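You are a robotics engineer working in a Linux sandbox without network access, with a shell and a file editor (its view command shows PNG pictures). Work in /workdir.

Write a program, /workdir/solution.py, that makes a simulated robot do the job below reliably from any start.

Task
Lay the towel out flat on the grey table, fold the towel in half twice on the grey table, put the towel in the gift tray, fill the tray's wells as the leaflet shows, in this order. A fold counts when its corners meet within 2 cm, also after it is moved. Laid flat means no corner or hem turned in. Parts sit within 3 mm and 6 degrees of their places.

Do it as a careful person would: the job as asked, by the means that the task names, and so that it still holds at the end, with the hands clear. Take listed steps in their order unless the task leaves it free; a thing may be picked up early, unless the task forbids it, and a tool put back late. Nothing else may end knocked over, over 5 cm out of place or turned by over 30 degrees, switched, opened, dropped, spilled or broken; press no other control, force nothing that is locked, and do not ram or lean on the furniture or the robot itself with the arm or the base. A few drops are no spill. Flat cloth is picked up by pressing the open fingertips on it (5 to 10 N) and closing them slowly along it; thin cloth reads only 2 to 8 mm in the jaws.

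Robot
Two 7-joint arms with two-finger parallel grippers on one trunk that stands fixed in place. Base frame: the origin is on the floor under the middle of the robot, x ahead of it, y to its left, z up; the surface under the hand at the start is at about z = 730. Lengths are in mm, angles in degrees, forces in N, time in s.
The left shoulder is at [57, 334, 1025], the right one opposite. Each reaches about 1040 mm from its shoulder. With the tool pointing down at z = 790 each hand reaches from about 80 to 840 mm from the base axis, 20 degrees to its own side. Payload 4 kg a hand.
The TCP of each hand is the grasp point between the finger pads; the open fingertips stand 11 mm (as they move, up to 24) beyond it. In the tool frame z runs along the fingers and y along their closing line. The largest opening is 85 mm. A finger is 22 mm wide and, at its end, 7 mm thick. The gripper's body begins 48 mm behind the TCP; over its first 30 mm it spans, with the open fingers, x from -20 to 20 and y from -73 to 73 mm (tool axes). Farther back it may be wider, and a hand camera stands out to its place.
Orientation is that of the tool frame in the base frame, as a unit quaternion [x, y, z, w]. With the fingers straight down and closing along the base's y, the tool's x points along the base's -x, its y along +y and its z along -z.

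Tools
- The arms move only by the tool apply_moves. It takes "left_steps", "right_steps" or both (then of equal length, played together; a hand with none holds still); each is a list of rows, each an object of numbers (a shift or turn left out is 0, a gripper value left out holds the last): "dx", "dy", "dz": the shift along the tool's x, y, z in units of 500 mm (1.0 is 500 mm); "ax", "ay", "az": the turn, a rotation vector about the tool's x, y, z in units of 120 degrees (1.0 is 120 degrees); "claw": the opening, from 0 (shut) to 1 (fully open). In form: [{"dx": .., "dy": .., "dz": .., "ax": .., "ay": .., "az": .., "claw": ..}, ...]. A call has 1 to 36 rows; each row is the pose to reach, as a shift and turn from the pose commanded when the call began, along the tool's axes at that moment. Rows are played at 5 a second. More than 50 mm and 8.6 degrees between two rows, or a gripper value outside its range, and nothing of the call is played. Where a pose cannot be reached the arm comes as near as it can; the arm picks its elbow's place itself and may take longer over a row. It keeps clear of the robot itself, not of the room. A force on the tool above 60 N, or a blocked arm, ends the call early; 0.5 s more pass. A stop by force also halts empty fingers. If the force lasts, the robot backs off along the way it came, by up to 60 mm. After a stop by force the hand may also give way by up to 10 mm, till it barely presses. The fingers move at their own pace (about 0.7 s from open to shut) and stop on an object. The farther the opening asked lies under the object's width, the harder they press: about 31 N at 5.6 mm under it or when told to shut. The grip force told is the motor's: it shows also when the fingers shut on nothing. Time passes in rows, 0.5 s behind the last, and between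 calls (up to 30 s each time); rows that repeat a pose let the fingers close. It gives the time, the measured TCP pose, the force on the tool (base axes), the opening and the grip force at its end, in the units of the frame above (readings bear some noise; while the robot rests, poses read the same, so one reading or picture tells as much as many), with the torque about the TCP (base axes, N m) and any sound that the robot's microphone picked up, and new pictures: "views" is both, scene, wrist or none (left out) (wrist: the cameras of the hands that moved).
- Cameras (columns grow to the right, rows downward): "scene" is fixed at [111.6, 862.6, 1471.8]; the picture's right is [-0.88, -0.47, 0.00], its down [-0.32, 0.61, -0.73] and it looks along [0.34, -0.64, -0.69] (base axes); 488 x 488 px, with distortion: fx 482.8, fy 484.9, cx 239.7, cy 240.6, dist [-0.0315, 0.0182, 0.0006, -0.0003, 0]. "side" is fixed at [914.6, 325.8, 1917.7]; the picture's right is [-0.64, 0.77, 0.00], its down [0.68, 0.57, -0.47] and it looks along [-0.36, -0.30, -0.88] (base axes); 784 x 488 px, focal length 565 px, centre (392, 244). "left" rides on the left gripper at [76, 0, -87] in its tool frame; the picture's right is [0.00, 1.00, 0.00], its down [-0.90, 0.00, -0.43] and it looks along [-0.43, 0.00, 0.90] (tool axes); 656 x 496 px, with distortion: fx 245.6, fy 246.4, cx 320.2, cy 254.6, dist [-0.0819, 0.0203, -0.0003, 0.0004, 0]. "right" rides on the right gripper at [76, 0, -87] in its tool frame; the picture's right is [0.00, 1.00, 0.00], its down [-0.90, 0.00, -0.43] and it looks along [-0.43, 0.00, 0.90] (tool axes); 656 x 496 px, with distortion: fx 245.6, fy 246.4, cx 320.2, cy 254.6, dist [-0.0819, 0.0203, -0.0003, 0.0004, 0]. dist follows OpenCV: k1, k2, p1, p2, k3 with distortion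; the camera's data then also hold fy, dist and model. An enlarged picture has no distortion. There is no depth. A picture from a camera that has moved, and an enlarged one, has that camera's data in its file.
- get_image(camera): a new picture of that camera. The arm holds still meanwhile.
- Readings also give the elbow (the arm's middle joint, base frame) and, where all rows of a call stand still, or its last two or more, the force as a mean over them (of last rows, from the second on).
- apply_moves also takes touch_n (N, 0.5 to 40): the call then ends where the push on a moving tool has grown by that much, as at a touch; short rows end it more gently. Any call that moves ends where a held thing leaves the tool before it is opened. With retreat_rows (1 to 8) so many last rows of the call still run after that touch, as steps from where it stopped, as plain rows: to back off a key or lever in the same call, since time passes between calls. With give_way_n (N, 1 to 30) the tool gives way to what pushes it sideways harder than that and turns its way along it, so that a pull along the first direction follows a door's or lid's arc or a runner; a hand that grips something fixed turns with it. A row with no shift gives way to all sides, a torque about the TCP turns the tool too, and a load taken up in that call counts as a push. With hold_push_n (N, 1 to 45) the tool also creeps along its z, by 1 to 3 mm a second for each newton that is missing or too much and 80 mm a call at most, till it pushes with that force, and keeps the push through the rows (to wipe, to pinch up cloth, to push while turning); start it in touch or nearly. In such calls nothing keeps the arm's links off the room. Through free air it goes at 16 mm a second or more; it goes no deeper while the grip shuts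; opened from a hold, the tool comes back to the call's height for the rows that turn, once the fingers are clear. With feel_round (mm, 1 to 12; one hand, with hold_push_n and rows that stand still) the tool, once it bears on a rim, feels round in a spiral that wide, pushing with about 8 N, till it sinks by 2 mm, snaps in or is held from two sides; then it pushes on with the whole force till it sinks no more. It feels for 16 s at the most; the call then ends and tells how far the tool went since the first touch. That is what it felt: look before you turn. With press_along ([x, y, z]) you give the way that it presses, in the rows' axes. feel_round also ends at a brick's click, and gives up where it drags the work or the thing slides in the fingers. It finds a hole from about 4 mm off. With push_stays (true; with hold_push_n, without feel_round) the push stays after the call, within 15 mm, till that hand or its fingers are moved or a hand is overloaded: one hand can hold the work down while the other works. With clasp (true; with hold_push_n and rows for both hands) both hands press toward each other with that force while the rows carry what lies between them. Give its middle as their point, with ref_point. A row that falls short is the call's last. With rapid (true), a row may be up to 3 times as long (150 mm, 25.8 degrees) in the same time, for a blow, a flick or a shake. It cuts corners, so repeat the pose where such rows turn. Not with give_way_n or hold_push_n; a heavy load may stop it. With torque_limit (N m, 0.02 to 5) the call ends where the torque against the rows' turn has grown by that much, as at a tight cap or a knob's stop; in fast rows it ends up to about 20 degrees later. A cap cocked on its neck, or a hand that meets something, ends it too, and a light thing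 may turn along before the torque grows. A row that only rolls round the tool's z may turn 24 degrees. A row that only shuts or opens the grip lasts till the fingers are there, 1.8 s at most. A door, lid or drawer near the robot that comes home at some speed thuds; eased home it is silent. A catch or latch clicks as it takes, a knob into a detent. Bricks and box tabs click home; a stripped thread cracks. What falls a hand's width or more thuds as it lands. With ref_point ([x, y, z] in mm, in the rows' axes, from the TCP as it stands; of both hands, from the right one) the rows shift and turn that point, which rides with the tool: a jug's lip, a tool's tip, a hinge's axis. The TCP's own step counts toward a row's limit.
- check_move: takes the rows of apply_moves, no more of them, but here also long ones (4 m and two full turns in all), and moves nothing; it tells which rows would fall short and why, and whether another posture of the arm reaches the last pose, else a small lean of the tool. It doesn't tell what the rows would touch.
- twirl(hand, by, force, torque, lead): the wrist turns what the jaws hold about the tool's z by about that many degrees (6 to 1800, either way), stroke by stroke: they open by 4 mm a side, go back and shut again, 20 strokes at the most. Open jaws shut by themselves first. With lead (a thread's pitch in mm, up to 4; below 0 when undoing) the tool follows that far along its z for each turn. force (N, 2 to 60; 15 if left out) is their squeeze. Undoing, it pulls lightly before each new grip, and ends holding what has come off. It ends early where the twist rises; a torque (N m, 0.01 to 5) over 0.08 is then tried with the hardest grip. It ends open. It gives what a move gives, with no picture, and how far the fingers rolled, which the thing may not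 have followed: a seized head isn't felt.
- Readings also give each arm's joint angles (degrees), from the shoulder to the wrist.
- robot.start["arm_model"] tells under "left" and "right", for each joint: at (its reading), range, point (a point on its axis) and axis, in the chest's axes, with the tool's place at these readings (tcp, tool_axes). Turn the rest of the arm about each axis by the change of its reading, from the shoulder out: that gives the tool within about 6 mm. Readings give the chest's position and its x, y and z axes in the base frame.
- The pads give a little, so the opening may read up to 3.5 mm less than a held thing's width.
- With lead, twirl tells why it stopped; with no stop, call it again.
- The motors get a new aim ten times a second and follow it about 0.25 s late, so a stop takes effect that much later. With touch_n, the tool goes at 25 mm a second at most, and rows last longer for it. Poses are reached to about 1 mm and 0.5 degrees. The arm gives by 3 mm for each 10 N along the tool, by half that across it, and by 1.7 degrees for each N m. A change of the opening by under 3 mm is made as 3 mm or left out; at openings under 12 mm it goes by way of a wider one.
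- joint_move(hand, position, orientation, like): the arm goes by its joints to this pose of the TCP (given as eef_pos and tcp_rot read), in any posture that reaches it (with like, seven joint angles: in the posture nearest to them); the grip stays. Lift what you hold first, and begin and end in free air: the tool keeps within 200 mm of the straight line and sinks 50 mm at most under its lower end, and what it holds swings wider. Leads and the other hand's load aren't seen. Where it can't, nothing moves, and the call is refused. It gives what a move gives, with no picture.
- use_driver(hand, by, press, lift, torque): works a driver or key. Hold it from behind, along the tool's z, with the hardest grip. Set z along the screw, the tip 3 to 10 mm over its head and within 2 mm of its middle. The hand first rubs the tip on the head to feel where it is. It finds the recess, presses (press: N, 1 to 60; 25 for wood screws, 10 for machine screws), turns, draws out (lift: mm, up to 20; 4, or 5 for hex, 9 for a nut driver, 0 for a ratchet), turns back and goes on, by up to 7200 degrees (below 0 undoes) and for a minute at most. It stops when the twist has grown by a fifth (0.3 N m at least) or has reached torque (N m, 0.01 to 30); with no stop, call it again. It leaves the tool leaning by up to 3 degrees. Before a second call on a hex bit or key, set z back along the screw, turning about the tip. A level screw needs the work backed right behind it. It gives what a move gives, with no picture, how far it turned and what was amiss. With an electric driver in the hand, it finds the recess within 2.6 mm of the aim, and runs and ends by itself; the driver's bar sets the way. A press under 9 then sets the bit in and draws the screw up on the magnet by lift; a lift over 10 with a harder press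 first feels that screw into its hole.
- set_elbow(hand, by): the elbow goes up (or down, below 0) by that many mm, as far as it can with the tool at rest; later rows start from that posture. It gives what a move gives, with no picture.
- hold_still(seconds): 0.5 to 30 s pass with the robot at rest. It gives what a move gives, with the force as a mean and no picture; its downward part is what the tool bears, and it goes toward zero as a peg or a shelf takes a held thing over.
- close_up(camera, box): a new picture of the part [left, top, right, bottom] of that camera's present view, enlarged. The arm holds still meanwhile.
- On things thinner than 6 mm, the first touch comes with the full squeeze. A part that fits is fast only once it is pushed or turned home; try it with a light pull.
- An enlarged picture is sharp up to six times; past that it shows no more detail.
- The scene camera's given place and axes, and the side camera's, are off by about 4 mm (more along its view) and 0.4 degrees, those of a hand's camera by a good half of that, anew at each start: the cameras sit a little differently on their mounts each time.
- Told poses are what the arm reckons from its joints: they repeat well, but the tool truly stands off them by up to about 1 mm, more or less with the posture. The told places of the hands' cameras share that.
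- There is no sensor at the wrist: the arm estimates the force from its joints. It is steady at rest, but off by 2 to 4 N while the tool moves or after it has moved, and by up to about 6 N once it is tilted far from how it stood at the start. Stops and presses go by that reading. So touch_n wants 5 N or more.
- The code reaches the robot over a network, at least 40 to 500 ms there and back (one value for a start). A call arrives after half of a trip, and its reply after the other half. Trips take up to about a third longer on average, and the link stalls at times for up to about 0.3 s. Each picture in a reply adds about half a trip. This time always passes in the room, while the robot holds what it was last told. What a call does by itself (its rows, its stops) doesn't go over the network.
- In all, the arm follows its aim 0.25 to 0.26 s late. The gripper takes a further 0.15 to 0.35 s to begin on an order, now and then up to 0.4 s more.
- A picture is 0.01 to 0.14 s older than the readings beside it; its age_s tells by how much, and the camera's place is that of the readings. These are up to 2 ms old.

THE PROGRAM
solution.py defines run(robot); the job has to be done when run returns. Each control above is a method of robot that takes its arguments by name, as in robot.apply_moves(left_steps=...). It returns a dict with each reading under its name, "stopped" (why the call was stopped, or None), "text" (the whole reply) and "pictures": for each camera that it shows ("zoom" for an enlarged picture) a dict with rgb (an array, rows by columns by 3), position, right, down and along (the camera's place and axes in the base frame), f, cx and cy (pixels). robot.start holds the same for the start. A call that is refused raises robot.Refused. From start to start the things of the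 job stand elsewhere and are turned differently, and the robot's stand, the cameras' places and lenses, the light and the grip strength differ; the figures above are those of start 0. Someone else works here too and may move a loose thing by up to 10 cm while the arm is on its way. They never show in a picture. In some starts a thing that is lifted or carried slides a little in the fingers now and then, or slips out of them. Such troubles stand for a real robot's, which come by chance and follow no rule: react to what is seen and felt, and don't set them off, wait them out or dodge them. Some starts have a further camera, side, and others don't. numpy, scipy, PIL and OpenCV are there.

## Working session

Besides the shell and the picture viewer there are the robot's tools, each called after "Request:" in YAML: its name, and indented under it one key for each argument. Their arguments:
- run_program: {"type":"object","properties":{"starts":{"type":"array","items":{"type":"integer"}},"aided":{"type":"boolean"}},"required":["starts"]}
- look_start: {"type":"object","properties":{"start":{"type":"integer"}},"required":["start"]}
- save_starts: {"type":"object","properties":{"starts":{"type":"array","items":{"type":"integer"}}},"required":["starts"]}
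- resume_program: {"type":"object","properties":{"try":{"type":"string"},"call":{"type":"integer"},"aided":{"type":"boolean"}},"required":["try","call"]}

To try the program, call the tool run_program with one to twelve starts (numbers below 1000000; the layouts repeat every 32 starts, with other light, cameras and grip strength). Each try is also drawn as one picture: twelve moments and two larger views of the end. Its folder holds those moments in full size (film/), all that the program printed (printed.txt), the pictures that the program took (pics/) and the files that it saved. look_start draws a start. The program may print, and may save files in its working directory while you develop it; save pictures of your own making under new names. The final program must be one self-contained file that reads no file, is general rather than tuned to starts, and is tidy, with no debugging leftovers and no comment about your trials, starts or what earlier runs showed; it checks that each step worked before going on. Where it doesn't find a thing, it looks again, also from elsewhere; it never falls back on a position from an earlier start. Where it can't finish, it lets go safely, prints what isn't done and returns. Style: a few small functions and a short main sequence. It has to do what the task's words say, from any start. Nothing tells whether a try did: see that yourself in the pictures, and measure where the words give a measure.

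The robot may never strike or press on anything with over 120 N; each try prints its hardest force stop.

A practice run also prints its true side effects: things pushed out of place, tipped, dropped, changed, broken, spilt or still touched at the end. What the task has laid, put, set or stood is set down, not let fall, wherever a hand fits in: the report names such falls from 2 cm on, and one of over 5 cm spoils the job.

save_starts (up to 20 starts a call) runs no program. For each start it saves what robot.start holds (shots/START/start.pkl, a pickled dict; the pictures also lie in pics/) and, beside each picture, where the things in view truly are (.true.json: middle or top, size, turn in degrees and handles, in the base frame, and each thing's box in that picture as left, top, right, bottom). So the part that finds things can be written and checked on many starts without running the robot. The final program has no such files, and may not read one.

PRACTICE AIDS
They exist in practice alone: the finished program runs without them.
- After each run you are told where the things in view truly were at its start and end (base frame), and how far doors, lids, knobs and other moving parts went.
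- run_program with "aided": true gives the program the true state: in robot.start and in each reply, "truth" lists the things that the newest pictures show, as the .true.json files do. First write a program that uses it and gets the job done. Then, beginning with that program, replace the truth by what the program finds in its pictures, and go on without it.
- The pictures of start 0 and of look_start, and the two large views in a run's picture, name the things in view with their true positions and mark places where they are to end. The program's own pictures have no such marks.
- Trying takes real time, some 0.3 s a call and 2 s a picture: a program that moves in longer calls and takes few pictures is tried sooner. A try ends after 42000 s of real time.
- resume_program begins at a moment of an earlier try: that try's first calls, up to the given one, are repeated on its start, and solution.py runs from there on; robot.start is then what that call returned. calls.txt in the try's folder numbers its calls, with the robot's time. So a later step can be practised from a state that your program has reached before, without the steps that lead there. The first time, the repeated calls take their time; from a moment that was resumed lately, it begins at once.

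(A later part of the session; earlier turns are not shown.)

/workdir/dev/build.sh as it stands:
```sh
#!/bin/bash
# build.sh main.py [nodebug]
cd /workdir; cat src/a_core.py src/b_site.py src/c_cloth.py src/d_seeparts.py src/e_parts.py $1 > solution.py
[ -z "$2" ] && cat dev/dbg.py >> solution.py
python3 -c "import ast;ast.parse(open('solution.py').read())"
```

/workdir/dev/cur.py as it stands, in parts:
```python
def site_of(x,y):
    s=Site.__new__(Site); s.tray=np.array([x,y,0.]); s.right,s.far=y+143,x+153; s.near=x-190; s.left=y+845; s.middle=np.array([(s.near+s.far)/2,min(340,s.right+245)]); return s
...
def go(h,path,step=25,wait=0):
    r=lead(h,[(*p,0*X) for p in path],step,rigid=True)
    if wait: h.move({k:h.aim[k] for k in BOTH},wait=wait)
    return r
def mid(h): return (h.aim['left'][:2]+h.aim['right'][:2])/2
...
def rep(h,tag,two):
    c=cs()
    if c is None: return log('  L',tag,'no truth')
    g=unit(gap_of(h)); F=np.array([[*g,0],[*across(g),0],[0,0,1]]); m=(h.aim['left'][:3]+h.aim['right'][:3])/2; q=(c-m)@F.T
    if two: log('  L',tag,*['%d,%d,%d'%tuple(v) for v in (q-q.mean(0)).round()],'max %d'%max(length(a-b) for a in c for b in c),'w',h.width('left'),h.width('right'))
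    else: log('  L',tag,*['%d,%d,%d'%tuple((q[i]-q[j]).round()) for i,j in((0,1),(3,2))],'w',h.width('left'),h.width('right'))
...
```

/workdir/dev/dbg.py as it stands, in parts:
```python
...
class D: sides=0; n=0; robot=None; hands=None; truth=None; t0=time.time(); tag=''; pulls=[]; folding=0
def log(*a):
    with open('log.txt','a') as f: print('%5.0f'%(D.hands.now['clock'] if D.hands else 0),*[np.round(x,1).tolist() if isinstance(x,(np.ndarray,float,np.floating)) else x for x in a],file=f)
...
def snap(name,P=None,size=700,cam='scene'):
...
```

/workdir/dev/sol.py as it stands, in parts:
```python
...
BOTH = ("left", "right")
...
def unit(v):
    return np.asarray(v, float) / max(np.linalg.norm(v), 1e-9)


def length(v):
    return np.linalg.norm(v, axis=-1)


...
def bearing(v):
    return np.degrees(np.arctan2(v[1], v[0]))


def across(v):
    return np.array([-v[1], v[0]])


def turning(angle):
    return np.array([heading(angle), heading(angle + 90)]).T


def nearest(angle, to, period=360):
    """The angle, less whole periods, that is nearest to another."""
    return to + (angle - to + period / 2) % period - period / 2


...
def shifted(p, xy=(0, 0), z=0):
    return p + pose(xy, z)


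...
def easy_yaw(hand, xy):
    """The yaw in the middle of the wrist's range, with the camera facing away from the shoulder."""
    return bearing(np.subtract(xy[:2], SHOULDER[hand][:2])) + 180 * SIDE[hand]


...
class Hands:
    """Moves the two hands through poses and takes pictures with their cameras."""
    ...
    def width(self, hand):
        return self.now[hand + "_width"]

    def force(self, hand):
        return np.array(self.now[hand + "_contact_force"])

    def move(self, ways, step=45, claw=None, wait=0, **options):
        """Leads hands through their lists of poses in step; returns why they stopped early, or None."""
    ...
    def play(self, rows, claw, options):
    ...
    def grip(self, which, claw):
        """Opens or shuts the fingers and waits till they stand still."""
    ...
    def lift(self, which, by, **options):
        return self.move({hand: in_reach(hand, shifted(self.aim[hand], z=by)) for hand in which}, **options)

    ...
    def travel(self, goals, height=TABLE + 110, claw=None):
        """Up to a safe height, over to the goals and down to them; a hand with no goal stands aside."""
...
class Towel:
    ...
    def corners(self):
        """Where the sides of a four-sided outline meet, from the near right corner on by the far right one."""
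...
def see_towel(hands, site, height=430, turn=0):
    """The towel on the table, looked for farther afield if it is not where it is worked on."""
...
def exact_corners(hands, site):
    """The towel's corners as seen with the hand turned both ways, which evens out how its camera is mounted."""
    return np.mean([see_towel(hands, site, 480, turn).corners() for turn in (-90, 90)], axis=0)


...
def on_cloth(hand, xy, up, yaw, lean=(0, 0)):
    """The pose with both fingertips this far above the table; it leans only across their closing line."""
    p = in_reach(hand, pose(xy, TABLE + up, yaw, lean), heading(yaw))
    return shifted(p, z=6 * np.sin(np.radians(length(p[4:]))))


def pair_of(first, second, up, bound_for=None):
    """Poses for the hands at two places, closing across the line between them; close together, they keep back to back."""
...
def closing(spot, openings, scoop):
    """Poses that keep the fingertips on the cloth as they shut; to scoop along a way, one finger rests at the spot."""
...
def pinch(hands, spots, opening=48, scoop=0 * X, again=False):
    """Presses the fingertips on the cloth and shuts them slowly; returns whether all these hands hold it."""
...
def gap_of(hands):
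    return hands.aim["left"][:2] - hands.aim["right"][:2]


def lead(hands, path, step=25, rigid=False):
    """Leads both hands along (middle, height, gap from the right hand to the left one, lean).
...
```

```bash
cd /workdir; for f in yh.py y4.py y9.py y10.py mk.sh lg.sh sh.sh v1.py rows.py mksol.sh cn.py; do echo "=== $f"; cat dev/$f; done
```

```text
=== yh.py
def site_of(x,y):
    s=Site.__new__(Site); s.tray=np.array([x,y,0.]); s.right,s.far=y+143,x+153; s.near=x-190; s.left=y+845; s.middle=np.array([(s.near+s.far)/2,min(340,s.right+245)]); return s
def cs():
    D.truth=D.robot.get_image(camera='scene').get('truth'); return tcorners()[0]
def short_of(w): return np.hypot(57, 5.5) - np.sqrt(57 ** 2 - (w / 2 - 5.5) ** 2)
def widths(c):
    """hem lengths (top,bottom)"""
    w=np.array([length((c[0]-c[3])[:2]),length((c[1]-c[2])[:2])]); return w[::-1] if D.flip else w
def go(h,path,step=25,wait=0):
    r=lead(h,[(*p,0*X) for p in path],step,rigid=True)
    if wait: h.move({k:h.aim[k] for k in BOTH},wait=wait)
    return r
def mid(h): return (h.aim['left'][:2]+h.aim['right'][:2])/2
def slip(h,way):
    shares = np.array([.25, .5, .75, 1, 1, 1])
    h.play({hand: [shifted(h.aim[hand], 18 * t * way) for t in shares] for hand in BOTH}, 4 + 32 * shares, {}); h.lift(BOTH, 70, step=20)
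def rep(h,tag,two):
    c=cs()
    if c is None: return log('  L',tag,'no truth')
    g=unit(gap_of(h)); F=np.array([[*g,0],[*across(g),0],[0,0,1]]); m=(h.aim['left'][:3]+h.aim['right'][:3])/2; q=(c-m)@F.T
    if two: log('  L',tag,*['%d,%d,%d'%tuple(v) for v in (q-q.mean(0)).round()],'max %d'%max(length(a-b) for a in c for b in c),'w',h.width('left'),h.width('right'))
    else: log('  L',tag,*['%d,%d,%d'%tuple((q[i]-q[j]).round()) for i,j in((0,1),(3,2))],'w',h.width('left'),h.width('right'))
=== y4.py
def stripe_line(towel):
    ends=middle_line(towel.corners()); a=across(unit(ends[1]-ends[0])); t=np.arange(-20,20.1,.5)
    pale=np.array([1-towel.plan.at(towel.teal,e+t[:,None,None]*a+np.arange(-6,7,2)[:,None]*across(a)).mean(1) for e in ends])
    at=pale@t/pale.sum(1)
    return ends+np.outer(at-5.1*np.sign(at.mean()),a)
def land(h,way,goal,gap,hang,P):
    m=mid(h); square=length(gap)*(Y if way[0] else X*np.sign(gap[0])); turn=nearest(bearing(square)-bearing(gap),0)
    go(h,[(m,hang/2,gap)]+[(m,hang,turning(t*turn)@gap) for t in((0,.33,.67,1) if way[0] else (1,))])
    if not way[0]: h.move({k:h.aim[k] for k in BOTH},wait=3); rep(h,'hang2',1)
    P=[(goal-way*b,up,square) for b,up in P+[(20,25),(0,9)]]
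    go(h,P[:1],wait=10); go(h,P[1:],18); slip(h,way)
def fold1(h,site):
    ends=np.mean([stripe_line(see_towel(h,site,480,t)) for t in(-90,90)],0)
    sp=pair_of(*ends,-.5); gap=sp['left'][:2]-sp['right'][:2]; d=-across(unit(gap))
    c=tcorners()[0][:,:2]; m=[(c[0]+c[1])/2,(c[2]+c[3])/2]; log('  off',*['%.1f'%((p[:2]-min(m,key=lambda q:length(q-p[:2])))@d) for p in sp.values()])
    sp={k:shifted(p,-d*E/2) for k,p in sp.items()}; pinch(h,sp)
    goal=np.array([site.far-65,site.right+190]); e=goal[0]-site.near
    land(h,X,goal,1.01*gap_of(h),227,[(e+25,217),(e+25,155),(e-60,145)]); rep(h,'laid1',0)
def pinch2(h,spots,W):
    o=np.linspace(W,0,W//4+1); ways={k:list(closing(p,o,0*X)) for k,p in spots.items()}
    h.travel({k:shifted(w[0],z=45) for k,w in ways.items()},claw=W)
    h.move({k:[shifted(w[0],z=u) for u in(22,8,3,0)] for k,w in ways.items()},step=25,wait=2); F=[round(h.force(k)[2]) for k in spots]
    h.play({k:w[1:] for k,w in ways.items()},o[1:],{}); h.grip(spots,0); return F
def fold2(h,site):
    q=exact_corners(h,site); c=tcorners()[0]; D.flip=c[[0,3],2].mean()<c[[1,2],2].mean(); ends=(q[[0,1]]+q[[3,2]])/2+OFF*Y; u=unit(ends[1]-ends[0])
    s,co=np.sin(np.radians(LEAN)),np.cos(np.radians(LEAN))
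    sp=pair_of(ends[0]+(CORNER+11*co)*u,ends[1]-14*u,1); near=min(sp,key=lambda k:sp[k][0])
    sp[near][2]=TABLE+UP+11*s; sp[near][4:]=LEAN*u
    F=pinch2(h,sp,W); c1=cs()
    log('T',W,UP,LEAN,CORNER,near,'hem %.1f'%ends[0][0],'true',c[:,0].tolist(),'F',F,'w',h.width('left'),h.width('right'),'gather',(widths(c)-widths(c1)).round())
    land(h,-Y,np.array([site.near+150,site.right+95]),TAUT*gap_of(h),152,[(288,140),(188,108),(70,70)]); rep(h,'laid',1)
def run(robot):
    h=Hands(robot); site=site_of(*SITE); D.folding=1
    if FIRST: fold1(h,site); see_towel(h,site)
    fold2(h,site); see_towel(h,site)
E=8;OFF=4;LEAN=25;CORNER=3;UP=-.5;W=48;TAUT=1.0;FIRST=0
=== y9.py
def gather(h,spots,a,b,first):
    o=np.linspace(a,b,int(a-b)//4+1); ways={k:list(closing(p,o,0*X)) for k,p in spots.items()}
    if first: h.travel({k:shifted(w[0],z=45) for k,w in ways.items()},claw=a)
    else: h.lift(spots,6); h.move({k:h.aim[k] for k in spots},claw=a,wait=2)
    h.move({k:[shifted(w[0],z=u) for u in((22,8,3,0) if first else (3,0))] for k,w in ways.items()},step=25,wait=2)
    if not first: pic(h)
    h.play({k:w[1:] for k,w in ways.items()},o[1:],{})
def pic(h):
    p=h.aim[D.near][:2]; cam=h.zoom(D.near,p-(22,36),p+(8,36),h.aim[D.near][2]+10); im=cv2.resize(cam['rgb'][...,::-1],(290,220))
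    cv2.putText(im,'%.1f %.1f'%(h.width('left'),h.width('right')),(5,20),0,.6,(0,0,255),2); D.ims.append(im); cv2.imwrite('m.jpg',np.hstack(D.ims))
def run(robot):
    h=Hands(robot); site=site_of(*SITE); D.ims=[]; D.folding=1
    q=exact_corners(h,site); c=tcorners()[0]; D.flip=c[[0,3],2].mean()<c[[1,2],2].mean(); ends=(q[[0,1]]+q[[3,2]])/2+OFF*Y; u=unit(ends[1]-ends[0])
    sp=pair_of(ends[0]+INSET*u,ends[1]-14*u,UP); D.near=min(sp,key=lambda k:sp[k][0]); sp[D.near][3]=nearest(sp[D.near][3],0,180)
    if D.near not in h.lens: h.picture(D.near)
    n=D.near; p=shifted(sp[n],S/2*Y); gather(h,{n:p},W,G,1); o=np.r_[G,G,np.arange(G-4,-1,-4)]
    p=shifted(p,z=RISE); h.play({n:list(closing(p,o,0*X))},o,{}); h.grip([n],0); log('top',h.width(n))
    h.move({n:[shifted(p,z=20),shifted(p,BACK*u-S*Y,20),shifted(p,BACK*u-S*Y,0)]},step=12); h.move({n:h.aim[n]},claw=30,wait=1); h.move({n:shifted(h.aim[n],-BACK*u,35)}); pic(h)
    sp[n]=pose(ends[0]+LOW*u-S/2*Y,TABLE-1,sp[n][3]); gather(h,sp,W2,0,1); h.grip(sp,0); pic(h)
    c1=cs(); log('T',W,G,RISE,UP,INSET,OFF,'w',h.width('left'),h.width('right'),'gather',(widths(c)-widths(c1)).round())
    gap=gap_of(h); m=mid(h); gap=X*np.sign(gap[0])*length(gap); d=DROP
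    go(h,[(m,70,gap),(m,d+27,gap)],wait=3); rep(h,'hang2',1); pic(h)
    goal=np.array([site.near+150,site.right+95])
    P=[(goal+Y*b,up,gap) for b,up in[(d+160,d+12),(d+60,d-20),(d*.55,d*.55),(20,25),(0,9)]]
    go(h,[P[0]],wait=10); go(h,P[1:],18)
    shares=np.array([.25,.5,.75,1,1,1]); h.play({k:[shifted(h.aim[k],-SLIP*t*Y) for t in shares] for k in BOTH},4+2*SLIP*shares,{}); h.lift(BOTH,70,step=20); rep(h,'laid',1)
SITE=(425,-375);UP=0;INSET=12;OFF=0;DROP=130;SLIP=18;W=44
=== y10.py
def gather(h,spots,a,b,first):
    o=np.linspace(a,b,int(a-b)//4+1); ways={k:list(closing(p,o,0*X)) for k,p in spots.items()}
    if first: h.travel({k:shifted(w[0],z=45) for k,w in ways.items()},claw=a)
    else: h.lift(spots,6); h.move({k:h.aim[k] for k in spots},claw=a,wait=2)
    h.move({k:[shifted(w[0],z=u) for u in((22,8,3,0) if first else (3,0))] for k,w in ways.items()},step=25,wait=2)
    if not first: pic(h)
    h.play({k:w[1:] for k,w in ways.items()},o[1:],{})
def pic(h):
    p=h.aim[D.near][:2]; cam=h.zoom(D.near,p-(22,36),p+(8,36),h.aim[D.near][2]+10); im=cv2.resize(cam['rgb'][...,::-1],(290,220))
    cv2.putText(im,'%.1f %.1f'%(h.width('left'),h.width('right')),(5,20),0,.6,(0,0,255),2); D.ims.append(im); cv2.imwrite('m.jpg',np.hstack(D.ims))
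def run(robot):
    h=Hands(robot); site=site_of(*SITE); D.ims=[]; D.folding=1
    q=exact_corners(h,site); c=tcorners()[0]; D.flip=c[[0,3],2].mean()<c[[1,2],2].mean(); ends=(q[[0,1]]+q[[3,2]])/2+OFF*Y; u=unit(ends[1]-ends[0])
    sp=pair_of(ends[0]+INSET*u,ends[1]-14*u,UP); D.near=min(sp,key=lambda k:sp[k][0]); sp[D.near][3]=nearest(sp[D.near][3],0,180)
    if D.near not in h.lens: h.picture(D.near)
    n=D.near; p=shifted(sp[n],S/2*Y); gather(h,{n:p},W,G,1); o=np.r_[G,G,np.arange(G-4,-1,-4)]
    p=shifted(p,z=RISE); h.play({n:list(closing(p,o,0*X))},o,{}); h.grip([n],0); log('top',h.width(n))
    q=shifted(p,BACK*u-DEL*Y,DOWN-RISE); h.move({n:[shifted(p,z=16),shifted(q,z=22),shifted(q,z=8),q]},step=12); o=np.arange(8,W3+1,4)
    h.play({n:list(closing(q,o,0*X))},o,{}); h.move({n:[h.aim[n],h.aim[n],shifted(h.aim[n],z=12),shifted(h.aim[n],-BACK*u,35)]}); pic(h); log('after',widths(c)-widths(cs()))
    sp[n]=pose(ends[0]+LOW*u-S/2*Y,TABLE-1,sp[n][3]); gather(h,sp,W2,0,1); h.grip(sp,0); pic(h)
    c1=cs(); log('T',W,G,RISE,UP,INSET,OFF,'w',h.width('left'),h.width('right'),'gather',(widths(c)-widths(c1)).round())
    gap=gap_of(h); m=mid(h); gap=X*np.sign(gap[0])*length(gap); d=DROP
    go(h,[(m,70,gap),(m,d+27,gap)],wait=3); rep(h,'hang2',1); pic(h)
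    goal=np.array([site.near+150,site.right+95])
    P=[(goal+Y*b,up,gap) for b,up in[(d+160,d+12),(d+60,d-20),(d*.55,d*.55),(20,25),(0,9)]]
    go(h,[P[0]],wait=10); go(h,P[1:],18)
    shares=np.array([.25,.5,.75,1,1,1]); h.play({k:[shifted(h.aim[k],-SLIP*t*Y) for t in shares] for k in BOTH},4+2*SLIP*shares,{}); h.lift(BOTH,70,step=20); rep(h,'laid',1)
SITE=(425,-375);UP=0;INSET=12;OFF=0;DROP=130;SLIP=18;W=44
=== mk.sh
#!/bin/bash
# mk.sh yN.py "params"
cd /workdir; (cat dev/yh.py dev/$1; echo "$2") > dev/cur.py; dev/build.sh dev/cur.py
=== lg.sh
#!/bin/bash
# lg.sh RUN [starts] : short log
for d in $(ls -d /workdir/runs/$1_start* | sort -t t -k3 -n); do s=${d##*start}; [ -n "$2" ] && [[ ",$2," != *",$s,"* ]] && continue; echo "== $s"; grep -v -E "${3:-_parts|^ *[0-9]+ pick}" $d/log.txt | sed -E 's/^ +//; s/  +/ /g; s/, /,/g; s/_towel #[0-9]+//; s/ lean 0//g; s/ F -?[0-9]+//g; s/share //; s/sides //' | cut -c1-230 | awk '{k=$2} k==p&&k=="SHORT"{next} {p=k; print}'; done
=== sh.sh
#!/bin/bash
# sh.sh RUN cols scale : log + montage of all jpgs
cd /workdir; dev/lg.sh $1 | cut -c1-150; cd dev; python3 mont.py m.png $2 $3 $(ls ../runs/$1_start*/s*.jpg | grep -v -E "${4:-xxx}")
=== v1.py
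import sys,pickle; sys.path.insert(0,'/workdir/dev')
from sol import *
ims=[]
for f in sys.argv[1:]:
    d=pickle.load(open('/workdir/runs/'+f+'_towel.pkl','rb')); T=Towel(d['cam'],*d['args'])
    lo,hi=T.ring.min(0)-25,T.ring.max(0)+25; P=Plan(d['cam'],lo,hi,733,1.6); im=P.rgb[...,::-1].copy()
    for q in T.ring[::4]: cv2.circle(im,tuple(int(round(v)) for v in (q-lo)*1.6),0,(0,0,255),-1)
    c=np.array([t for t in d['truth'] if t['name']=='towel'][0]['own_corners'])
    for q in c: cv2.circle(im,tuple(int(round(v)) for v in (q[:2]-lo)*1.6),2,(255,0,255),-1)
    ims.append(im); print(f,d['cam']['rgb'].shape,c.tolist(),T.corners().round(1).tolist())
H=max(i.shape[0] for i in ims); cv2.imwrite('/workdir/dev/m.png',np.hstack([np.pad(i,((0,H-i.shape[0]),(0,4),(0,0))) for i in ims]))
=== rows.py
import sys,cv2,numpy as np
ims=[cv2.imread(f) for f in sys.argv[1:]]; W=max(i.shape[1] for i in ims)
cv2.imwrite('/workdir/dev/m.png',np.vstack([np.pad(i,((0,2),(0,W-i.shape[1]),(0,0))) for i in ims]))
=== mksol.sh
#!/bin/bash
cd /workdir; cat src/a_core.py src/b_site.py src/c_cloth.py src/d_seeparts.py src/e_parts.py src/f_main.py > dev/sol.py
=== cn.py
import sys,glob,pickle,time; sys.path.insert(0,'/workdir/dev')
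from sol import *
def bare_corners(self):
    on, off = np.mgrid[-13:62:2, -13:50:4].reshape(2, -1)
    kinds = [(turn, side, pale) for turn in range(0, 360, 5) for side in (1, -1) for pale in (0, 1)]
    offsets = np.array([np.column_stack([on, side * off]) @ turning(turn).T for turn, side, _ in kinds])
    stripe = np.array([(on + 10 * (1 - pale)) % 41 < 10 for *_, pale in kinds])
    inside, found = (on > 0) & (off > 0), []
    shade = np.pad(self.mask * (2 - self.teal), 90)
    for tip in cv2.approxPolyDP(self.ring.astype(np.float32), 4, True)[:, 0]:
        best=(0,)
        for xy in tip + np.array(list(itertools.product((-3, 0, 3), repeat=2))):
            seen = shade[tuple((xy + offsets - self.plan.low + 90.5).astype(int).T[::-1])].T
            zones = ((0, (on < -3) & (off > 0)), (0, (off < -3) & (on > 0)), (1, inside & ~stripe), (2, inside & stripe))
            match = np.prod([((seen == k) & zone).sum(1) / zone.sum(-1) for k, zone in zones], axis=0)
            if match.max()>best[0]: best=(match.max(),xy,kinds[match.argmax()])
        if best[0]>.3 and tip[0]>self.plan.low[0]+30: found.append((best[1],best[0],*best[2]))
    return found
if __name__=='__main__':
    out=[]
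    for f in sorted(sum([glob.glob(f'/workdir/runs/{r}_*/s*_towel.pkl') for r in sys.argv[1:]],[])):
        d=pickle.load(open(f,'rb'))
        t=[t for t in d['truth'] or [] if t['name']=='towel']
        if not t or len(d['args'])>2: continue
        T=Towel(d['cam'],*d['args'])
        if T.mask is None: continue
        out.append((f,T.share,np.array(t[0]['own_corners']),bare_corners(T)))
    pickle.dump(out,open('/workdir/dev/cn_%s.pkl'%sys.argv[1],'wb'))
```

```bash
cd /workdir; grep -l "hold_push" dev/*.py dev/src_before_B/*; echo; grep -l -i "scoop" dev/*.py dev/src_before_B/*; echo; ls runs | sed 's/_start.*//' | uniq -c | awk '{printf "%s:%s ",$2,$1}'; echo; grep -n -A28 "^def fold" dev/src_before_B/c_cloth.py | cut -c1-190 | head -90
```

```text
dev/base.py
dev/e2.py
dev/sol.py
dev/y2.py
dev/src_before_B/a_core.py
dev/src_before_B/e_parts.py

dev/sol.py
dev/x16.py
dev/xh.py
dev/y2.py
dev/y3.py

003:1 004:2 005:1 006:2 007:1 008:1 009:1 010:1 011:1 012:1 013:1 014:1 015:1 016:12 017:6 018:6 019:1 020:1 021:1 022:1 023:1 024:1 025:1 026:6 027:1 028:6 029:1 030:1 031:1 032:1 033:1 034:6 035:1 036:1 037:1 038:1 039:1 040:1 041:1 042:1 043:1 044:1 045:1 046:1 047:1 048:1 049:6 050:6 051:1 052:1 053:1 054:1 055:1 056:1 057:1 058:1 059:1 060:1 061:1 062:1 063:1 064:1 065:1 066:1 067:1 068:1 069:1 070:1 071:1 
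314:def fold(hands, site, ends, drop, way, goal, layers):
315-    """Lifts the towel by two places on its middle line and lays the hanging halves down, the crease at a goal."""
316-    if pinch_layers(hands, pair_of(*ends, -1.5 * layers), 3.3 * (layers - 1)):
317-        gap = 1.025 * gap_of(hands)
318-        square = across(way) * np.sign(gap @ across(way)) * length(gap)
319-        path = [(drop + 55, drop + 25, 0), (drop + 30, drop - 5, 0), (60, 35, 20), (20, 8, 25), (0, 2, 25)]
320-        if not (lead(hands, [(ends.mean(0), drop + 25, gap, 0 * X)])
321-                or lead(hands, [(goal - way * back, up, square, -way * lean) for back, up, lean in path])):
322-            let_go(hands, BOTH, 30)
323-            hands.move({hand: in_reach(hand, pose(hands.aim[hand][:2] + SIDE[hand] * 90 * Y, TABLE + 150, hands.aim[hand][3]))
324-                        for hand in BOTH})
325-            return
326-    set_down(hands, site)
327-
328-
329:def fold_twice(hands, site):
330-    """Folds the flat towel lengthwise, then across; returns whether both folds came out even."""
331-    corners = exact_corners(hands, site)
332-    ends = (corners[[0, 2]] + corners[[1, 3]]) / 2 + 2 * X
333-    crease = np.array([max(site.near + 25, 330 - .22 * abs(site.middle[1])), site.middle[1]])
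334-    fold(hands, site, ends + np.outer((16, -16), unit(ends[1] - ends[0])), TOWEL[0] / 2, -X, crease, 1)
335-    if not see_towel(hands, site).is_oblong(TOWEL / (2, 1), 9, 14):
336-        return False
337-    corners = exact_corners(hands, site)
338-    ends = (corners[[0, 1]] + corners[[3, 2]]) / 2
339-    crease = np.array([site.tray[0] - 20, site.right + 75])
340-    fold(hands, site, ends + np.outer((11, -18), unit(ends[1] - ends[0])), TOWEL[1] / 2, -Y, crease, 2)
341-    return see_towel(hands, site).is_oblong(TOWEL / 2, 9, 15)
342-
343-
344-def to_tray(hands, site):
345-    """Pinches the folded towel's last crease and draws it low over the rim, so that its layers stay together."""
346-    site.measure_tray(hands, 0)
347-    corners = exact_corners(hands, site)
348-    along = unit(corners[1] - corners[0])
349-    xy = corners[:2].mean(0) + 15 * along + 9 * across(along)
350-    yaw = nearest(bearing(along) + 90, easy_yaw("right", xy), 180)
351-    if pinch(hands, {"right": on_cloth("right", xy, 1.5, yaw)}, 52):
352-        yaw += site.tray[2] - bearing(along)
353-        path = [(xy - 5 * Y, 30), (xy - 30 * Y, 80)]
354-        path += [(site.in_tray(BED + (0, y)), up) for y, up in ((130, 80), (-68, 80), (-84, 40), (-95, 15), (-96, 7))]
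355-        hands.move({"right": [on_cloth("right", place, up, yaw) for place, up in path]}, step=15)
356-        for opening in (20, 40):
357-            hands.move({"right": hands.aim["right"]}, claw=opening)
```

```bash
cd /workdir; for r in 052 053 054 055 056 057 058 059 060 061 062 063 064 065 066 067 068 069 070 071; do echo "-- $r"; grep -h -E "^ *[0-9]+ +(T|L|top|after) " runs/${r}_*/log.txt | sed -E 's/^ +[0-9]+ +//; s/  +/ /g' | cut -c1-170; done; ls runs/070_start6 runs/070_start6/film | head -50
```

```text
-- 052
T 48 (2.5, 2.5) 15 left F [1, 3] w 7.6 3.2 gather [41.0, 34.0]
L hang2 4,-17,2 -4,2,0 2,5,-6 -2,9,6 max 26 w 4.9 3.2
L laid 4,-4,4 -2,-5,-1 0,-3,-2 0,13,-2 max 18 w 36.4 36.4
-- 053
T 48 (1, 1) 15 left F [3, 6] w 4.9 3.2 gather [47.0, 39.0]
L hang2 2,-18,-3 -6,3,-1 1,6,-8 3,10,12 max 31 w 4.9 3.2
L laid 2,-6,4 -4,-7,0 -2,-5,-2 4,18,-2 max 25 w 36.4 35.6
-- 054
T 48 (4, 4) 15 left F [0, 2] w 2.3 3.2 gather [27.0, 10.0]
L hang2 35,-14,11 -42,-56,-11 -21,48,-11 27,23,11 max 107 w 2.3 3.2
L laid 55,19,2 -69,-52,0 -31,13,0 44,21,0 max 142 w 36.0 36.4
-- 055
T 48 (-0.3, 1) 15 left F [6, 6] w 2.9 3.2 gather [34.0, 17.0]
L hang2 35,-12,10 -43,-58,-11 -22,52,-11 29,18,12 max 111 w 2.9 3.2
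L laid 53,18,1 -72,-51,0 -28,7,0 46,25,0 max 142 w 36.4 36.0
-- 056
T 48 (1.8, 1) 8 left F [1, 6] w 2.9 3.2 gather [33.0, 32.0]
L hang2 33,-15,9 -48,-58,-12 -15,49,-12 31,24,15 max 117 w 2.3 3.2
L laid 44,8,2 -70,-59,0 -18,29,0 44,21,0 max 140 w 36.4 36.0
-- 057
T 64 (1.8, 1) 15 left F [3, 6] w 3.6 3.2 gather [59.0, 46.0]
L hang2 11,-21,8 0,7,10 -12,4,-25 2,10,8 max 47 w 3.6 3.2
L laid 8,2,5 2,4,-2 -12,-22,-1 4,16,-2 max 41 w 35.6 36.4
-- 058
L laid1 6,6,2 11,4,5 w 36.4 36.4
T 48 -0.5 25 3 left hem 328.8 true [326.0, 332.0, 333.0, 329.0] F [8, 5] w 3.2 3.2 gather [57.0, 34.0]
L hang2 36,-10,17 -29,-50,-12 -24,36,-12 16,24,8 max 88 w 2.9 3.2
L laid 58,18,2 -53,-50,0 -43,22,0 39,10,0 max 130 w 35.6 36.4
-- 059
T 48 (-0.3, 1) 15 left F [6, 6] w 9.2 7.9 gather [38.0, 38.0]
L hang2 35,-14,7 -37,-13,-12 -32,1,-16 34,27,22 max 88 w 9.2 2.9
L laid 60,23,1 -53,-44,0 -63,-25,0 57,45,0 max 141 w 36.0 36.7
-- 060
T 36 (1, 1) 15 left F [4, 6] w 2.0 2.3 gather [30.0, 20.0]
L hang2 40,-26,5 -54,-88,-6 -18,78,-6 32,36,6 max 170 w 1.6 2.3
L laid 72,5,2 -87,-70,-1 -44,59,-1 59,6,-1 max 175 w 36.0 36.0
-- 061
-- 062
-- 063
-- 064
T [(84, 0)] 0 12 0 w 9.2 7.9 gather [74.0, 70.0]
L hang2 6,-22,-4 -2,5,-1 -4,7,-7 0,11,13 max 37 w 8.8 3.6
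L laid 6,-10,3 0,-8,-1 -5,-5,-1 0,22,-1 max 32 w 64.4 64.4
-- 065
T [(44, 20), (64, 0)] 0 12 0 w 8.8 5.9 gather [75.0, 70.0]
L hang2 36,-11,4 -44,-55,-12 -22,53,-12 28,12,20 max 110 w 8.8 5.6
L laid 47,8,0 -60,-51,0 -27,9,0 41,33,0 max 131 w 64.1 64.4
-- 066
-- 067
T 44 20 6 0 9 2 w 2.3 4.9 gather [28.0, 17.0]
L hang2 36,-18,14 -48,-58,-12 -14,54,-12 26,24,10 max 117 w 2.3 4.9
L laid 51,9,2 -60,-53,-1 -34,32,-1 42,13,-1 max 127 w 40.0 40.3
-- 068
T 72 24 9 0 9 1 w 3.6 3.2 gather [57.0, 51.0]
L hang2 9,-24,8 1,6,11 -7,6,-20 -2,12,1 max 44 w 3.6 3.2
L laid 7,1,6 3,5,-2 -10,-16,-2 -1,11,-2 max 28 w 40.3 40.3
-- 069
top 2.3
T 44 20 6 0 12 0 w 2.9 2.9 gather [74.0, 35.0]
L hang2 6,-27,10 -8,7,-7 5,8,-11 -2,11,7 max 40 w 2.9 2.9
L laid 4,2,4 -6,-11,-2 2,-8,-2 0,16,-2 max 27 w 39.6 40.0
-- 070
top 2.3
T 44 20 6 0 12 0 w 2.3 2.3 gather [79.0, 38.0]
L hang2 10,-23,11 0,4,2 3,6,-7 -12,12,-7 max 45 w 2.0 2.3
L laid 6,2,7 2,-2,-2 2,-2,-3 -11,2,-3 max 19 w 40.0 40.3
-- 071
top 4.3
after [30.0, 26.9]
T 44 20 6 0 12 0 w 0.0 4.0 gather [20.0, 17.0]
L hang2 11,-74,0 6,-70,-2 -9,76,-2 -9,69,4 max 151 w 0.0 4.0
L laid 6,-45,-2 4,-38,-2 -4,41,-2 -6,41,4 max 86 w 40.0 40.0
runs/070_start6:
calls.txt
film
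film.png
log.txt
m.jpg
pics
printed.txt
s01_towel.pkl
s02_towel.pkl
solution.py

runs/070_start6/film:
00_318s.png
01_340s.png
02_340s.png
03_360s.png
04_360s.png
05_368s.png
06_368s.png
07_373s.png
08_373s.png
09_390s.png
10_390s.png
11_390s.png
```

```bash
cd /workdir; cat dev/y2.py; for r in 051 061 062 063 066; do echo "-- $r"; tail -n +1 runs/${r}_*/log.txt | sed -E 's/^ +[0-9]+ +//; s/  +/ /g' | cut -c1-170 | head -30; done
```

```text
def trial(h,hand,xy,W,up,mode='',lean=0):
    c0=cs(); p=on_cloth(hand,xy,up,nearest(0,easy_yaw(hand,xy),180),(lean,0))
    o=np.linspace(W,0,W//4+1); sc=Y*(mode=='scoop'); way=list(closing(p,o,sc))
    h.move({hand:[in_reach(hand,shifted(h.aim[hand],z=max(0,TABLE+40-h.aim[hand][2]))),shifted(way[0],z=40)]},claw=W,wait=1); h.move({hand:[shifted(way[0],z=z) for z in(22,8,3,0)]},wait=2); F=h.force(hand)[2]
    if mode=='quick': h.move({hand:p},claw=0,wait=3)
    elif mode=='push': h.play({hand:[shifted(way[0],k%2*1.5*X) for k in range(len(o)+3)]},np.r_[W,W,W,o],{'hold_push_n':7})
    elif mode=='slow': 
        i=np.repeat(np.arange(1,len(o)),3); h.play({hand:[shifted(way[k],j%2*.7*X) for j,k in enumerate(i)]},o[i],{})
    elif mode=='wiggle':
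        i=np.r_[1,2,3,2,1,0,1,2,3,2,1,np.arange(2,len(o))]; h.play({hand:[way[k] for k in i]},o[i],{})
    else: h.play({hand:way[1:]},o[1:],{})
    h.grip([hand],0); c1=cs(); w=h.width(hand)
    h.play({hand:way[-2::-1]},o[-2::-1],{}); h.move({hand:h.aim[hand]},wait=1); h.move({hand:shifted(h.aim[hand],z=40)})
    log('T',W,up,mode,lean or '','F%.0f'%F,'w',w,'before',widths(c0).round(),'gather',(widths(c0)-widths(c1)).round())
def smooth(h):
    c=cs(); y0,y1=c[:,1].min(),c[:,1].max(); x=c[:,0].mean()+18; m=(y0+y1)/2
    if widths(c).min()>287: return
    P=lambda d,up:pair_of(np.array([x,m+d]),np.array([x,m-d]),up); a=(y1-y0)/2-30; b=a+(293-widths(c).min())/2+6
    h.travel(P(a,30),TABLE+40,claw=20); h.move({k:[P(a,8)[k],P(a,2)[k],P(b,2)[k],P(b,40)[k]] for k in BOTH},step=12)
    h.travel({'left':h.aim['left'],**h.out_of_way('left',m)},TABLE+40)
def run(robot):
    h=Hands(robot); site=site_of(425,-375); c=cs(); D.flip=c[[0,3],2].mean()<c[[1,2],2].mean(); log(c)
    h.travel({'left':pose((340,-20),TABLE+40,180)})
    for W,up,mode,inset,lean in TR:
        c=cs(); trial(h,'left',np.array([c[:,0].mean()+inset,c[:,1].mean()]),W,up,mode,lean); smooth(h)
TR=[(48,2.5,'',15,0),(48,1,'',15,0),(48,-5,'',15,0),(80,1,'',15,0),(32,0,'',15,0),(48,.5,'scoop',15,0),(48,0,'quick',15,0),(48,1,'push',15,0),(48,0,'slow',15,0),(48,0,'',3,0),(48,0,'wiggle',15,0),(80,-3,'',15,0)]
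-- 051
[[327.0, 101.0, 734.0], [330.0, 97.0, 731.0], [330.0, -200.0, 731.0], [330.0, -192.0, 736.0]]
T 48 2.5 F-1 w 6.8 before [293.0, 297.0] gather [39.0, 36.0]
T 48 1 F3 w 2.9 before [255.0, 273.0] gather [14.0, 15.0]
STOP row 1 (left hand): the held thing left the tool at [307.3, -70.5, 785.6] [379.9, -451.6, 1044.4]
T 48 -5 F15 w 3.2 before [277.0, 275.0] gather [37.0, 27.0]
T 80 1 F5 w 5.2 before [159.0, 269.0] gather [108.0, 51.0]
T 32 0 F4 w 2.0 before [180.0, 271.0] gather [4.0, 13.0]
STOP row 4 (right hand): the force on the tool passed its limit at 72 N (the readings are from after the stop) at [265.8, -6.9, 759.8] [263.7, -277.3, 779.5]
T 48 0.5 scoop F6 w 2.3 before [195.0, 270.0] gather [31.0, 34.0]
STOP row 4 (right hand): the force on the tool passed its limit at 72 N (the readings are from after the stop) at [263.6, -18.5, 761.5] [265.0, -261.8, 780.0]
T 48 0 quick F6 w 2.3 before [196.0, 264.0] gather [60.0, 35.0]
STOP row 3 (right hand): the force on the tool passed its limit at 69 N (the readings are from after the stop) at [271.2, -81.9, 770.4] [274.9, -262.3, 783.1]
T 48 1 push F-0 w 0.0 before [178.0, 267.0] gather [0.0, 0.0]
STOP row 4 (right hand): the force on the tool passed its limit at 71 N (the readings are from after the stop) at [248.8, -38.9, 755.3] [249.3, -292.4, 779.0]
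T 48 0 slow F0 w 0.0 before [178.0, 267.0] gather [0.0, 0.0]
STOP row 2 (right hand): the force on the tool passed its limit at 60 N (the readings are from after the stop) at [249.6, -41.1, 779.0] [249.0, -292.6, 779.6]
T 48 0 F-2 w 0.0 before [178.0, 267.0] gather [0.0, 0.0]
STOP row 4 (right hand): the force on the tool passed its limit at 71 N (the readings are from after the stop) at [250.0, -40.5, 760.3] [250.2, -292.2, 778.4]
T 48 0 wiggle F1 w 0.0 before [178.0, 267.0] gather [0.0, 0.0]
STOP row 2 (right hand): the force on the tool passed its limit at 60 N (the readings are from after the stop) at [248.7, -41.1, 779.2] [248.9, -293.1, 779.7]
STOP row 1 (left hand): the held thing left the tool at [246.0, -192.5, 778.0] [379.4, -592.8, 1043.5]
T 80 -3 F3 w 0.0 before [178.0, 267.0] gather [0.0, 0.0]
SHORT l [249, 23, 770, 90, 0, 0] at [249, -30, 732, 90] r [249, -368, 773, -270, 0, 28] at [247, -312, 735, -114] n: row 7 (row 7: joint 4 at its end (1 is at the shoulde
END real 2497
-- 061
gather [43.9, 41.0]
END real 73
-- 062
gather [39.9, 29.0]
END real 128
-- 063
gather [67.6, 49.7]
END real 113
-- 066
-155 3.5 0.2
-51 1.5 1.8
50 -2 9.8
END real 63
```

```bash
cd /workdir; cat > dev/z1.py <<'EOF'
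def land(h,way,goal,gap,hang,P,tag,SLIP=18,OPEN=36):
    m=mid(h); square=length(gap)*(Y*np.sign(gap[1]) if way[0] else X*np.sign(gap[0]))
    go(h,[(m,hang/2,gap),(m,hang,square)],wait=3); rep(h,'hang '+tag,1); snap('hang',(*m,830),330)
    P=[(goal-way*b,up,square) for b,up in P]
    go(h,P[:1],wait=10); go(h,P[1:],18)
    shares=np.array([.25,.5,.75,1,1,1]); h.play({k:[shifted(h.aim[k],SLIP*t*way) for t in shares] for k in BOTH},4+OPEN*shares,{}); h.lift(BOTH,70,step=20); rep(h,'laid '+tag,1)
def rough(h,site):
    q=exact_corners(h,site); ends=(q[[0,1]]+q[[3,2]])/2; u=unit(ends[1]-ends[0]); d=130
    sp=pair_of(ends[0]+15*u,ends[1]-14*u,0); n=min(sp,key=lambda k:sp[k][0]); sp[n][2]+=UP1
    pinch(h,sp,44)
    land(h,-Y,np.array([site.near+150,site.right+95]),gap_of(h),157,[(d+160,d+12),(d+60,d-20),(d*.55,d*.55),(20,25),(0,9)],'rough')
def correct(h,site):
    t=see_towel(h,site); q=t.corners(); C=q[1]
    side=t.ring[(abs(t.ring[:,0]-C[0])<25)&(t.ring[:,1]>C[1]+15)&(t.ring[:,1]<C[1]+125)]
    a=cv2.fitLine(side.astype(np.float32),cv2.DIST_L1,0,.01,.01).ravel()[:2]; a=a*np.sign(a[1]); inward=across(a)
    sp=pair_of(C+IN0*a+DEEP*inward,C+(146-IN1)*a+DEEP*inward,.5)
    pinch(h,sp,DEEP+12,inward); snap('scoop',(*mid(h),740),250)
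    goal=np.array([site.far-65,site.right+190]); e=goal[0]-site.near
    land(h,X,goal,gap_of(h),227,[(e+25,217-CUT),(e+25,155-CUT),(e-60,145-CUT),(20,25),(0,14)],'corr',SLIP2,OPEN2)
def run(robot):
    h=Hands(robot); site=site_of(*SITE); D.folding=1
    if ROUGH: rough(h,site)
    for _ in range(N): correct(h,site)
    see_towel(h,site)
SITE=(425,-375);UP1=4;IN0=14;IN1=12;DEEP=44;CUT=20;SLIP2=0;OPEN2=60;N=2;ROUGH=1
EOF
dev/mk.sh z1.py ""
```

```text
(no output)
```

Request:
resume_program:
  try: "050_start6"
  call: 127
  aided: true

```text
start 6: the program ran to its end; ended at 462 s after 59 calls; force stops 0; side effects: none; picture: runs/072_start6/film.png
truly, at the start (base frame, mm): towel middle [497.0, -68.0, 756.0], its own corners [[511.0, 44.0, 731.0], [452.0, -47.0, 731.0], [393.0, -111.0, 743.0], [596.0, -40.0, 731.0]], 21% lying open; grey table top [565.0, -45.0, 730.0], turned -90.0 degrees; gift tray top [425.0, -349.0, 735.0], turned -90.0 degrees; cedar block middle [326.0, 319.0, 752.0], turned -8.0 degrees; cedar block middle [380.0, 304.0, 752.0], turned 8.0 degrees; soap bar middle [298.0, 372.0, 752.0], turned 112.0 degrees; teal mending spool middle [658.0, 248.0, 753.0], turned 84.0 degrees; yellow mending spool middle [512.0, 356.0, 753.0], turned -8.0 degrees; cream mending spool middle [717.0, 111.0, 753.0], turned 107.0 degrees; gift tray leaflet middle [734.0, -264.0, 863.0], turned -79.0 degrees; gift tray middle [425.0, -375.0, 745.0], turned -90.0 degrees
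truly, at the end (base frame, mm): towel middle [445.0, -88.0, 738.0], its own corners [[330.0, -67.0, 734.0], [391.0, 26.0, 731.0], [340.0, -52.0, 731.0], [315.0, -118.0, 731.0]], 35% lying open; grey table top [565.0, -45.0, 730.0], turned -90.0 degrees; gift tray top [425.0, -349.0, 735.0], turned -90.0 degrees; cedar block middle [391.0, 387.0, 752.0], turned 3.0 degrees; cedar block middle [570.0, 417.0, 752.0], turned 23.0 degrees; soap bar middle [298.0, 372.0, 752.0], turned 112.0 degrees; teal mending spool middle [658.0, 248.0, 753.0], turned 84.0 degrees; yellow mending spool middle [512.0, 356.0, 753.0], turned -8.0 degrees; cream mending spool middle [717.0, 111.0, 753.0], turned 107.0 degrees; gift tray middle [425.0, -375.0, 745.0], turned -90.0 degrees; stretcher middle [480.0, -632.0, 747.0], turned 0.0 degrees; hand wheel middle [300.0, -660.0, 761.0], turned 90.0 degrees; gift tray leaflet middle [734.0, -264.0, 863.0], turned -79.0 degrees; loom beam middle [474.0, -690.0, 743.0], turned -90.0 degrees
```

```bash
cd /workdir; cat dev/mont.py; dev/sh.sh 072 4 0.5
```

```text
import cv2,sys,numpy as np
def mont(files,cols,scale,out,labels=None):
    ims=[]
    for i,f in enumerate(files):
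        im=cv2.imread(f) if isinstance(f,str) else f
        im=cv2.resize(im,None,fx=scale,fy=scale,interpolation=cv2.INTER_AREA if scale<1 else cv2.INTER_CUBIC)
        cv2.putText(im,str(labels[i]) if labels else (f.split('/')[-1] if isinstance(f,str) else str(i)),(4,16),0,0.5,(0,0,255),1,cv2.LINE_AA)
        ims.append(im)
    h=max(i.shape[0] for i in ims);w=max(i.shape[1] for i in ims)
    rows=(len(ims)+cols-1)//cols
    M=np.zeros((rows*h,cols*w,3),np.uint8)
    for i,im in enumerate(ims):
        M[i//cols*h:i//cols*h+im.shape[0],i%cols*w:i%cols*w+im.shape[1]]=im
    cv2.imwrite(out,M)
if __name__=='__main__':
    mont(sys.argv[4:],int(sys.argv[2]),float(sys.argv[3]),sys.argv[1])
== 6
348 pinch l(342,-48) w 2.3 r(521,-49) w 2.9
352 L hang rough 45,-19,13 -65,-73,-12 -12,76,-12 33,17,11 max 158 w 2.3 2.9
352 hang z [26,1,1,24]
369 L laid rough 69,35,2 -114,-69,-1 -16,-6,-1 61,40,-1 max 210 w 40.0 40.3
376 s04 0.39 [206,195,163,172] blunt 1 open 0.38 -85,-41 -8,5 77,46
390 pinch l(494,7) lean 6 w 2.0 r(449,-104) lean 6 w 5.9
396 L hang corr -21,29,-17 82,-16,66 0,-6,-11 -62,-6,-38 max 177 w 2.0 3.2
396 hang z [39,122,45,18]
414 L laid corr -18,27,3 90,-66,-1 -14,2,-1 -60,38,-1 max 182 w 63.5 64.4
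419 s07 0.38 [209,179,133,192] blunt 1 open 0.36 -25,-4 11,42 36,46
433 pinch l(512,20) lean 6 w 2.0 r(508,-99) lean 6 w 6.5
438 L hang corr -21,33,-6 76,-11,44 8,-9,-8 -63,-14,-29 max 157 w 2.0 3.2
438 hang z [42,92,40,19]
457 L laid corr -14,14,2 79,-47,-1 1,4,-1 -65,29,-1 max 162 w 64.1 64.4
462 s10 0.36 [202,182,146,182] blunt 2 open 0.35 max 162
462 END real 479
```

View /workdir/dev/m.png

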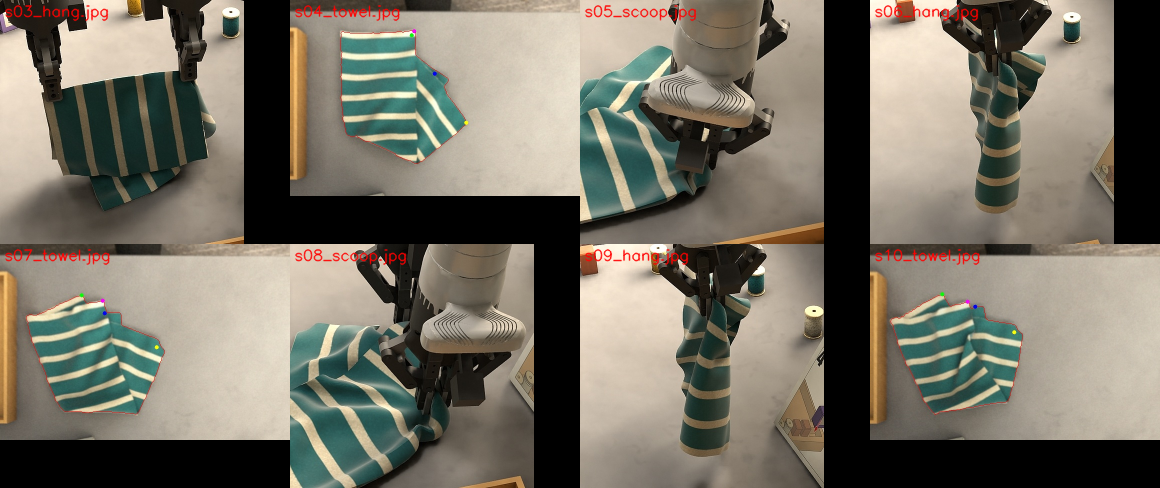

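```bash
cd /workdir; cat > dev/zh.py <<'EOF'
def land(h,way,goal,hang,P,tag,SLIP=18,OPEN=36,TILT=0,taut=1.,pic=1):
    gap=gap_of(h)*taut; m=mid(h); square=length(gap)*(Y*np.sign(gap[1]) if way[0] else X*np.sign(gap[0])); turn=nearest(bearing(square)-bearing(gap),0)
    go(h,[(m,hang/2,gap)]+[(m,hang,turning(t*turn)@gap) for t in((0,.33,.67,1) if abs(turn)>30 else (1,))],wait=3); rep(h,'hang '+tag,tag!='1')
    if pic: snap('hang',(*m,730+hang/2),330)
    P=[(goal-way*b,up,square,way*(TILT if b<100 else 0)) for b,up in P]
    lead(h,P[:1],rigid=True); h.move({k:h.aim[k] for k in BOTH},wait=10); lead(h,P[1:],18,rigid=True)
    shares=np.array([.25,.5,.75,1,1,1]); h.play({k:[shifted(h.aim[k],SLIP*t*way) for t in shares] for k in BOTH},4+OPEN*shares,{}); h.lift(BOTH,70,step=20); rep(h,'laid '+tag,tag!='1')
def shut(h,ways,o):
    h.travel({k:shifted(w[0],z=45) for k,w in ways.items()},claw=o[0])
    h.move({k:[shifted(w[0],z=u) for u in(22,8,3,0)] for k,w in ways.items()},step=25,wait=2); F=[round(h.force(k)[2]) for k in ways]
    h.play({k:w[1:] for k,w in ways.items()},o[1:],{}); h.grip(ways,0); log('  shut F',F,'w',[h.width(k) for k in ways])
EOF
cat > dev/mk.sh <<'EOF'
#!/bin/bash
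# mk.sh yN.py "params"
cd /workdir; (cat dev/yh.py dev/zh.py dev/$1; echo "$2") > dev/cur.py; dev/build.sh dev/cur.py
EOF
cat > dev/z2.py <<'EOF'
def run(robot):
    h=Hands(robot); site=site_of(*SITE); D.folding=1
    q=exact_corners(h,site); ends=(q[[0,1]]+q[[3,2]])/2+OFF*Y; u=unit(ends[1]-ends[0]); d=130
    sp=pair_of(ends[0]+DEEP*u,ends[1]-14*u,0); n=min(sp,key=lambda k:sp[k][0])
    sp[n]=on_cloth(n,ends[0]+DEEP*u,.3,nearest(bearing(u)+90,easy_yaw(n,ends[0]),180))
    o=np.linspace(DEEP+12,0,15); ways={k:list(closing(p,o,u*(k==n))) for k,p in sp.items()}
    if RISE: ways[n]=[shifted(p,z=RISE*np.clip((DEEP-w)/12,0,1)) for p,w in zip(ways[n],o)]
    shut(h,ways,o); snap('scoop',(*ends[0],740),160)
    go(h,[(mid(h),20,gap_of(h))]); 
    if OUT: h.move({n:shifted(h.aim[n],-OUT*u)})
    land(h,-Y,np.array([site.near+150,site.right+95]),157,[(d+160,d+12),(d+60,d-20),(d*.55,d*.55),(20,25),(0,9)],'2',0)
    see_towel(h,site)
SITE=(425,-375);DEEP=44;OFF=0;RISE=0;OUT=0
EOF
dev/mk.sh z2.py ""
```

```text
(no output)
```

Request:
resume_program:
  try: "050_start6"
  call: 127
  aided: true

```text
start 6: the program ran to its end; ended at 378 s after 25 calls; force stops 0; side effects: none; picture: runs/073_start6/film.png
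truly, at the start (base frame, mm): towel middle [497.0, -68.0, 756.0], its own corners [[511.0, 44.0, 731.0], [452.0, -47.0, 731.0], [393.0, -111.0, 743.0], [596.0, -40.0, 731.0]], 21% lying open; grey table top [565.0, -45.0, 730.0], turned -90.0 degrees; gift tray top [425.0, -349.0, 735.0], turned -90.0 degrees; cedar block middle [326.0, 319.0, 752.0], turned -8.0 degrees; cedar block middle [380.0, 304.0, 752.0], turned 8.0 degrees; soap bar middle [298.0, 372.0, 752.0], turned 112.0 degrees; teal mending spool middle [658.0, 248.0, 753.0], turned 84.0 degrees; yellow mending spool middle [512.0, 356.0, 753.0], turned -8.0 degrees; cream mending spool middle [717.0, 111.0, 753.0], turned 107.0 degrees; gift tray leaflet middle [734.0, -264.0, 863.0], turned -79.0 degrees; gift tray middle [425.0, -375.0, 745.0], turned -90.0 degrees
truly, at the end (base frame, mm): towel middle [397.0, -67.0, 741.0], its own corners [[288.0, 9.0, 731.0], [368.0, 55.0, 731.0], [430.0, -20.0, 731.0], [267.0, -97.0, 731.0]], 32% lying open; grey table top [565.0, -45.0, 730.0], turned -90.0 degrees; gift tray top [425.0, -349.0, 735.0], turned -90.0 degrees; cedar block middle [391.0, 387.0, 752.0], turned 3.0 degrees; cedar block middle [570.0, 417.0, 752.0], turned 23.0 degrees; soap bar middle [298.0, 372.0, 752.0], turned 112.0 degrees; teal mending spool middle [658.0, 248.0, 753.0], turned 84.0 degrees; yellow mending spool middle [512.0, 356.0, 753.0], turned -8.0 degrees; cream mending spool middle [717.0, 111.0, 753.0], turned 107.0 degrees; gift tray middle [425.0, -375.0, 745.0], turned -90.0 degrees; stretcher middle [480.0, -632.0, 747.0], turned 0.0 degrees; hand wheel middle [300.0, -660.0, 761.0], turned 90.0 degrees; gift tray leaflet middle [734.0, -264.0, 863.0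], turned -79.0 degrees; loom beam middle [474.0, -690.0, 743.0], turned -90.0 degrees
```

```bash
cd /workdir; dev/sh.sh 073 3 0.7 's0[12]_towel'
```

```text
== 6
346 shut F [5,8] w [2.9,10.1]
353 L hang 2 35,-49,20 -30,-51,-31 -31,68,-31 26,33,42 max 143 w 2.9 10.1
353 hang z [52,1,1,74]
373 L laid 2 50,-22,0 -30,-68,0 -92,7,0 71,84,0 max 182 w 39.6 39.6
377 s05 0.32 [142,167,189,186] blunt 13 open 0.32 max 182
377 END real 191
```

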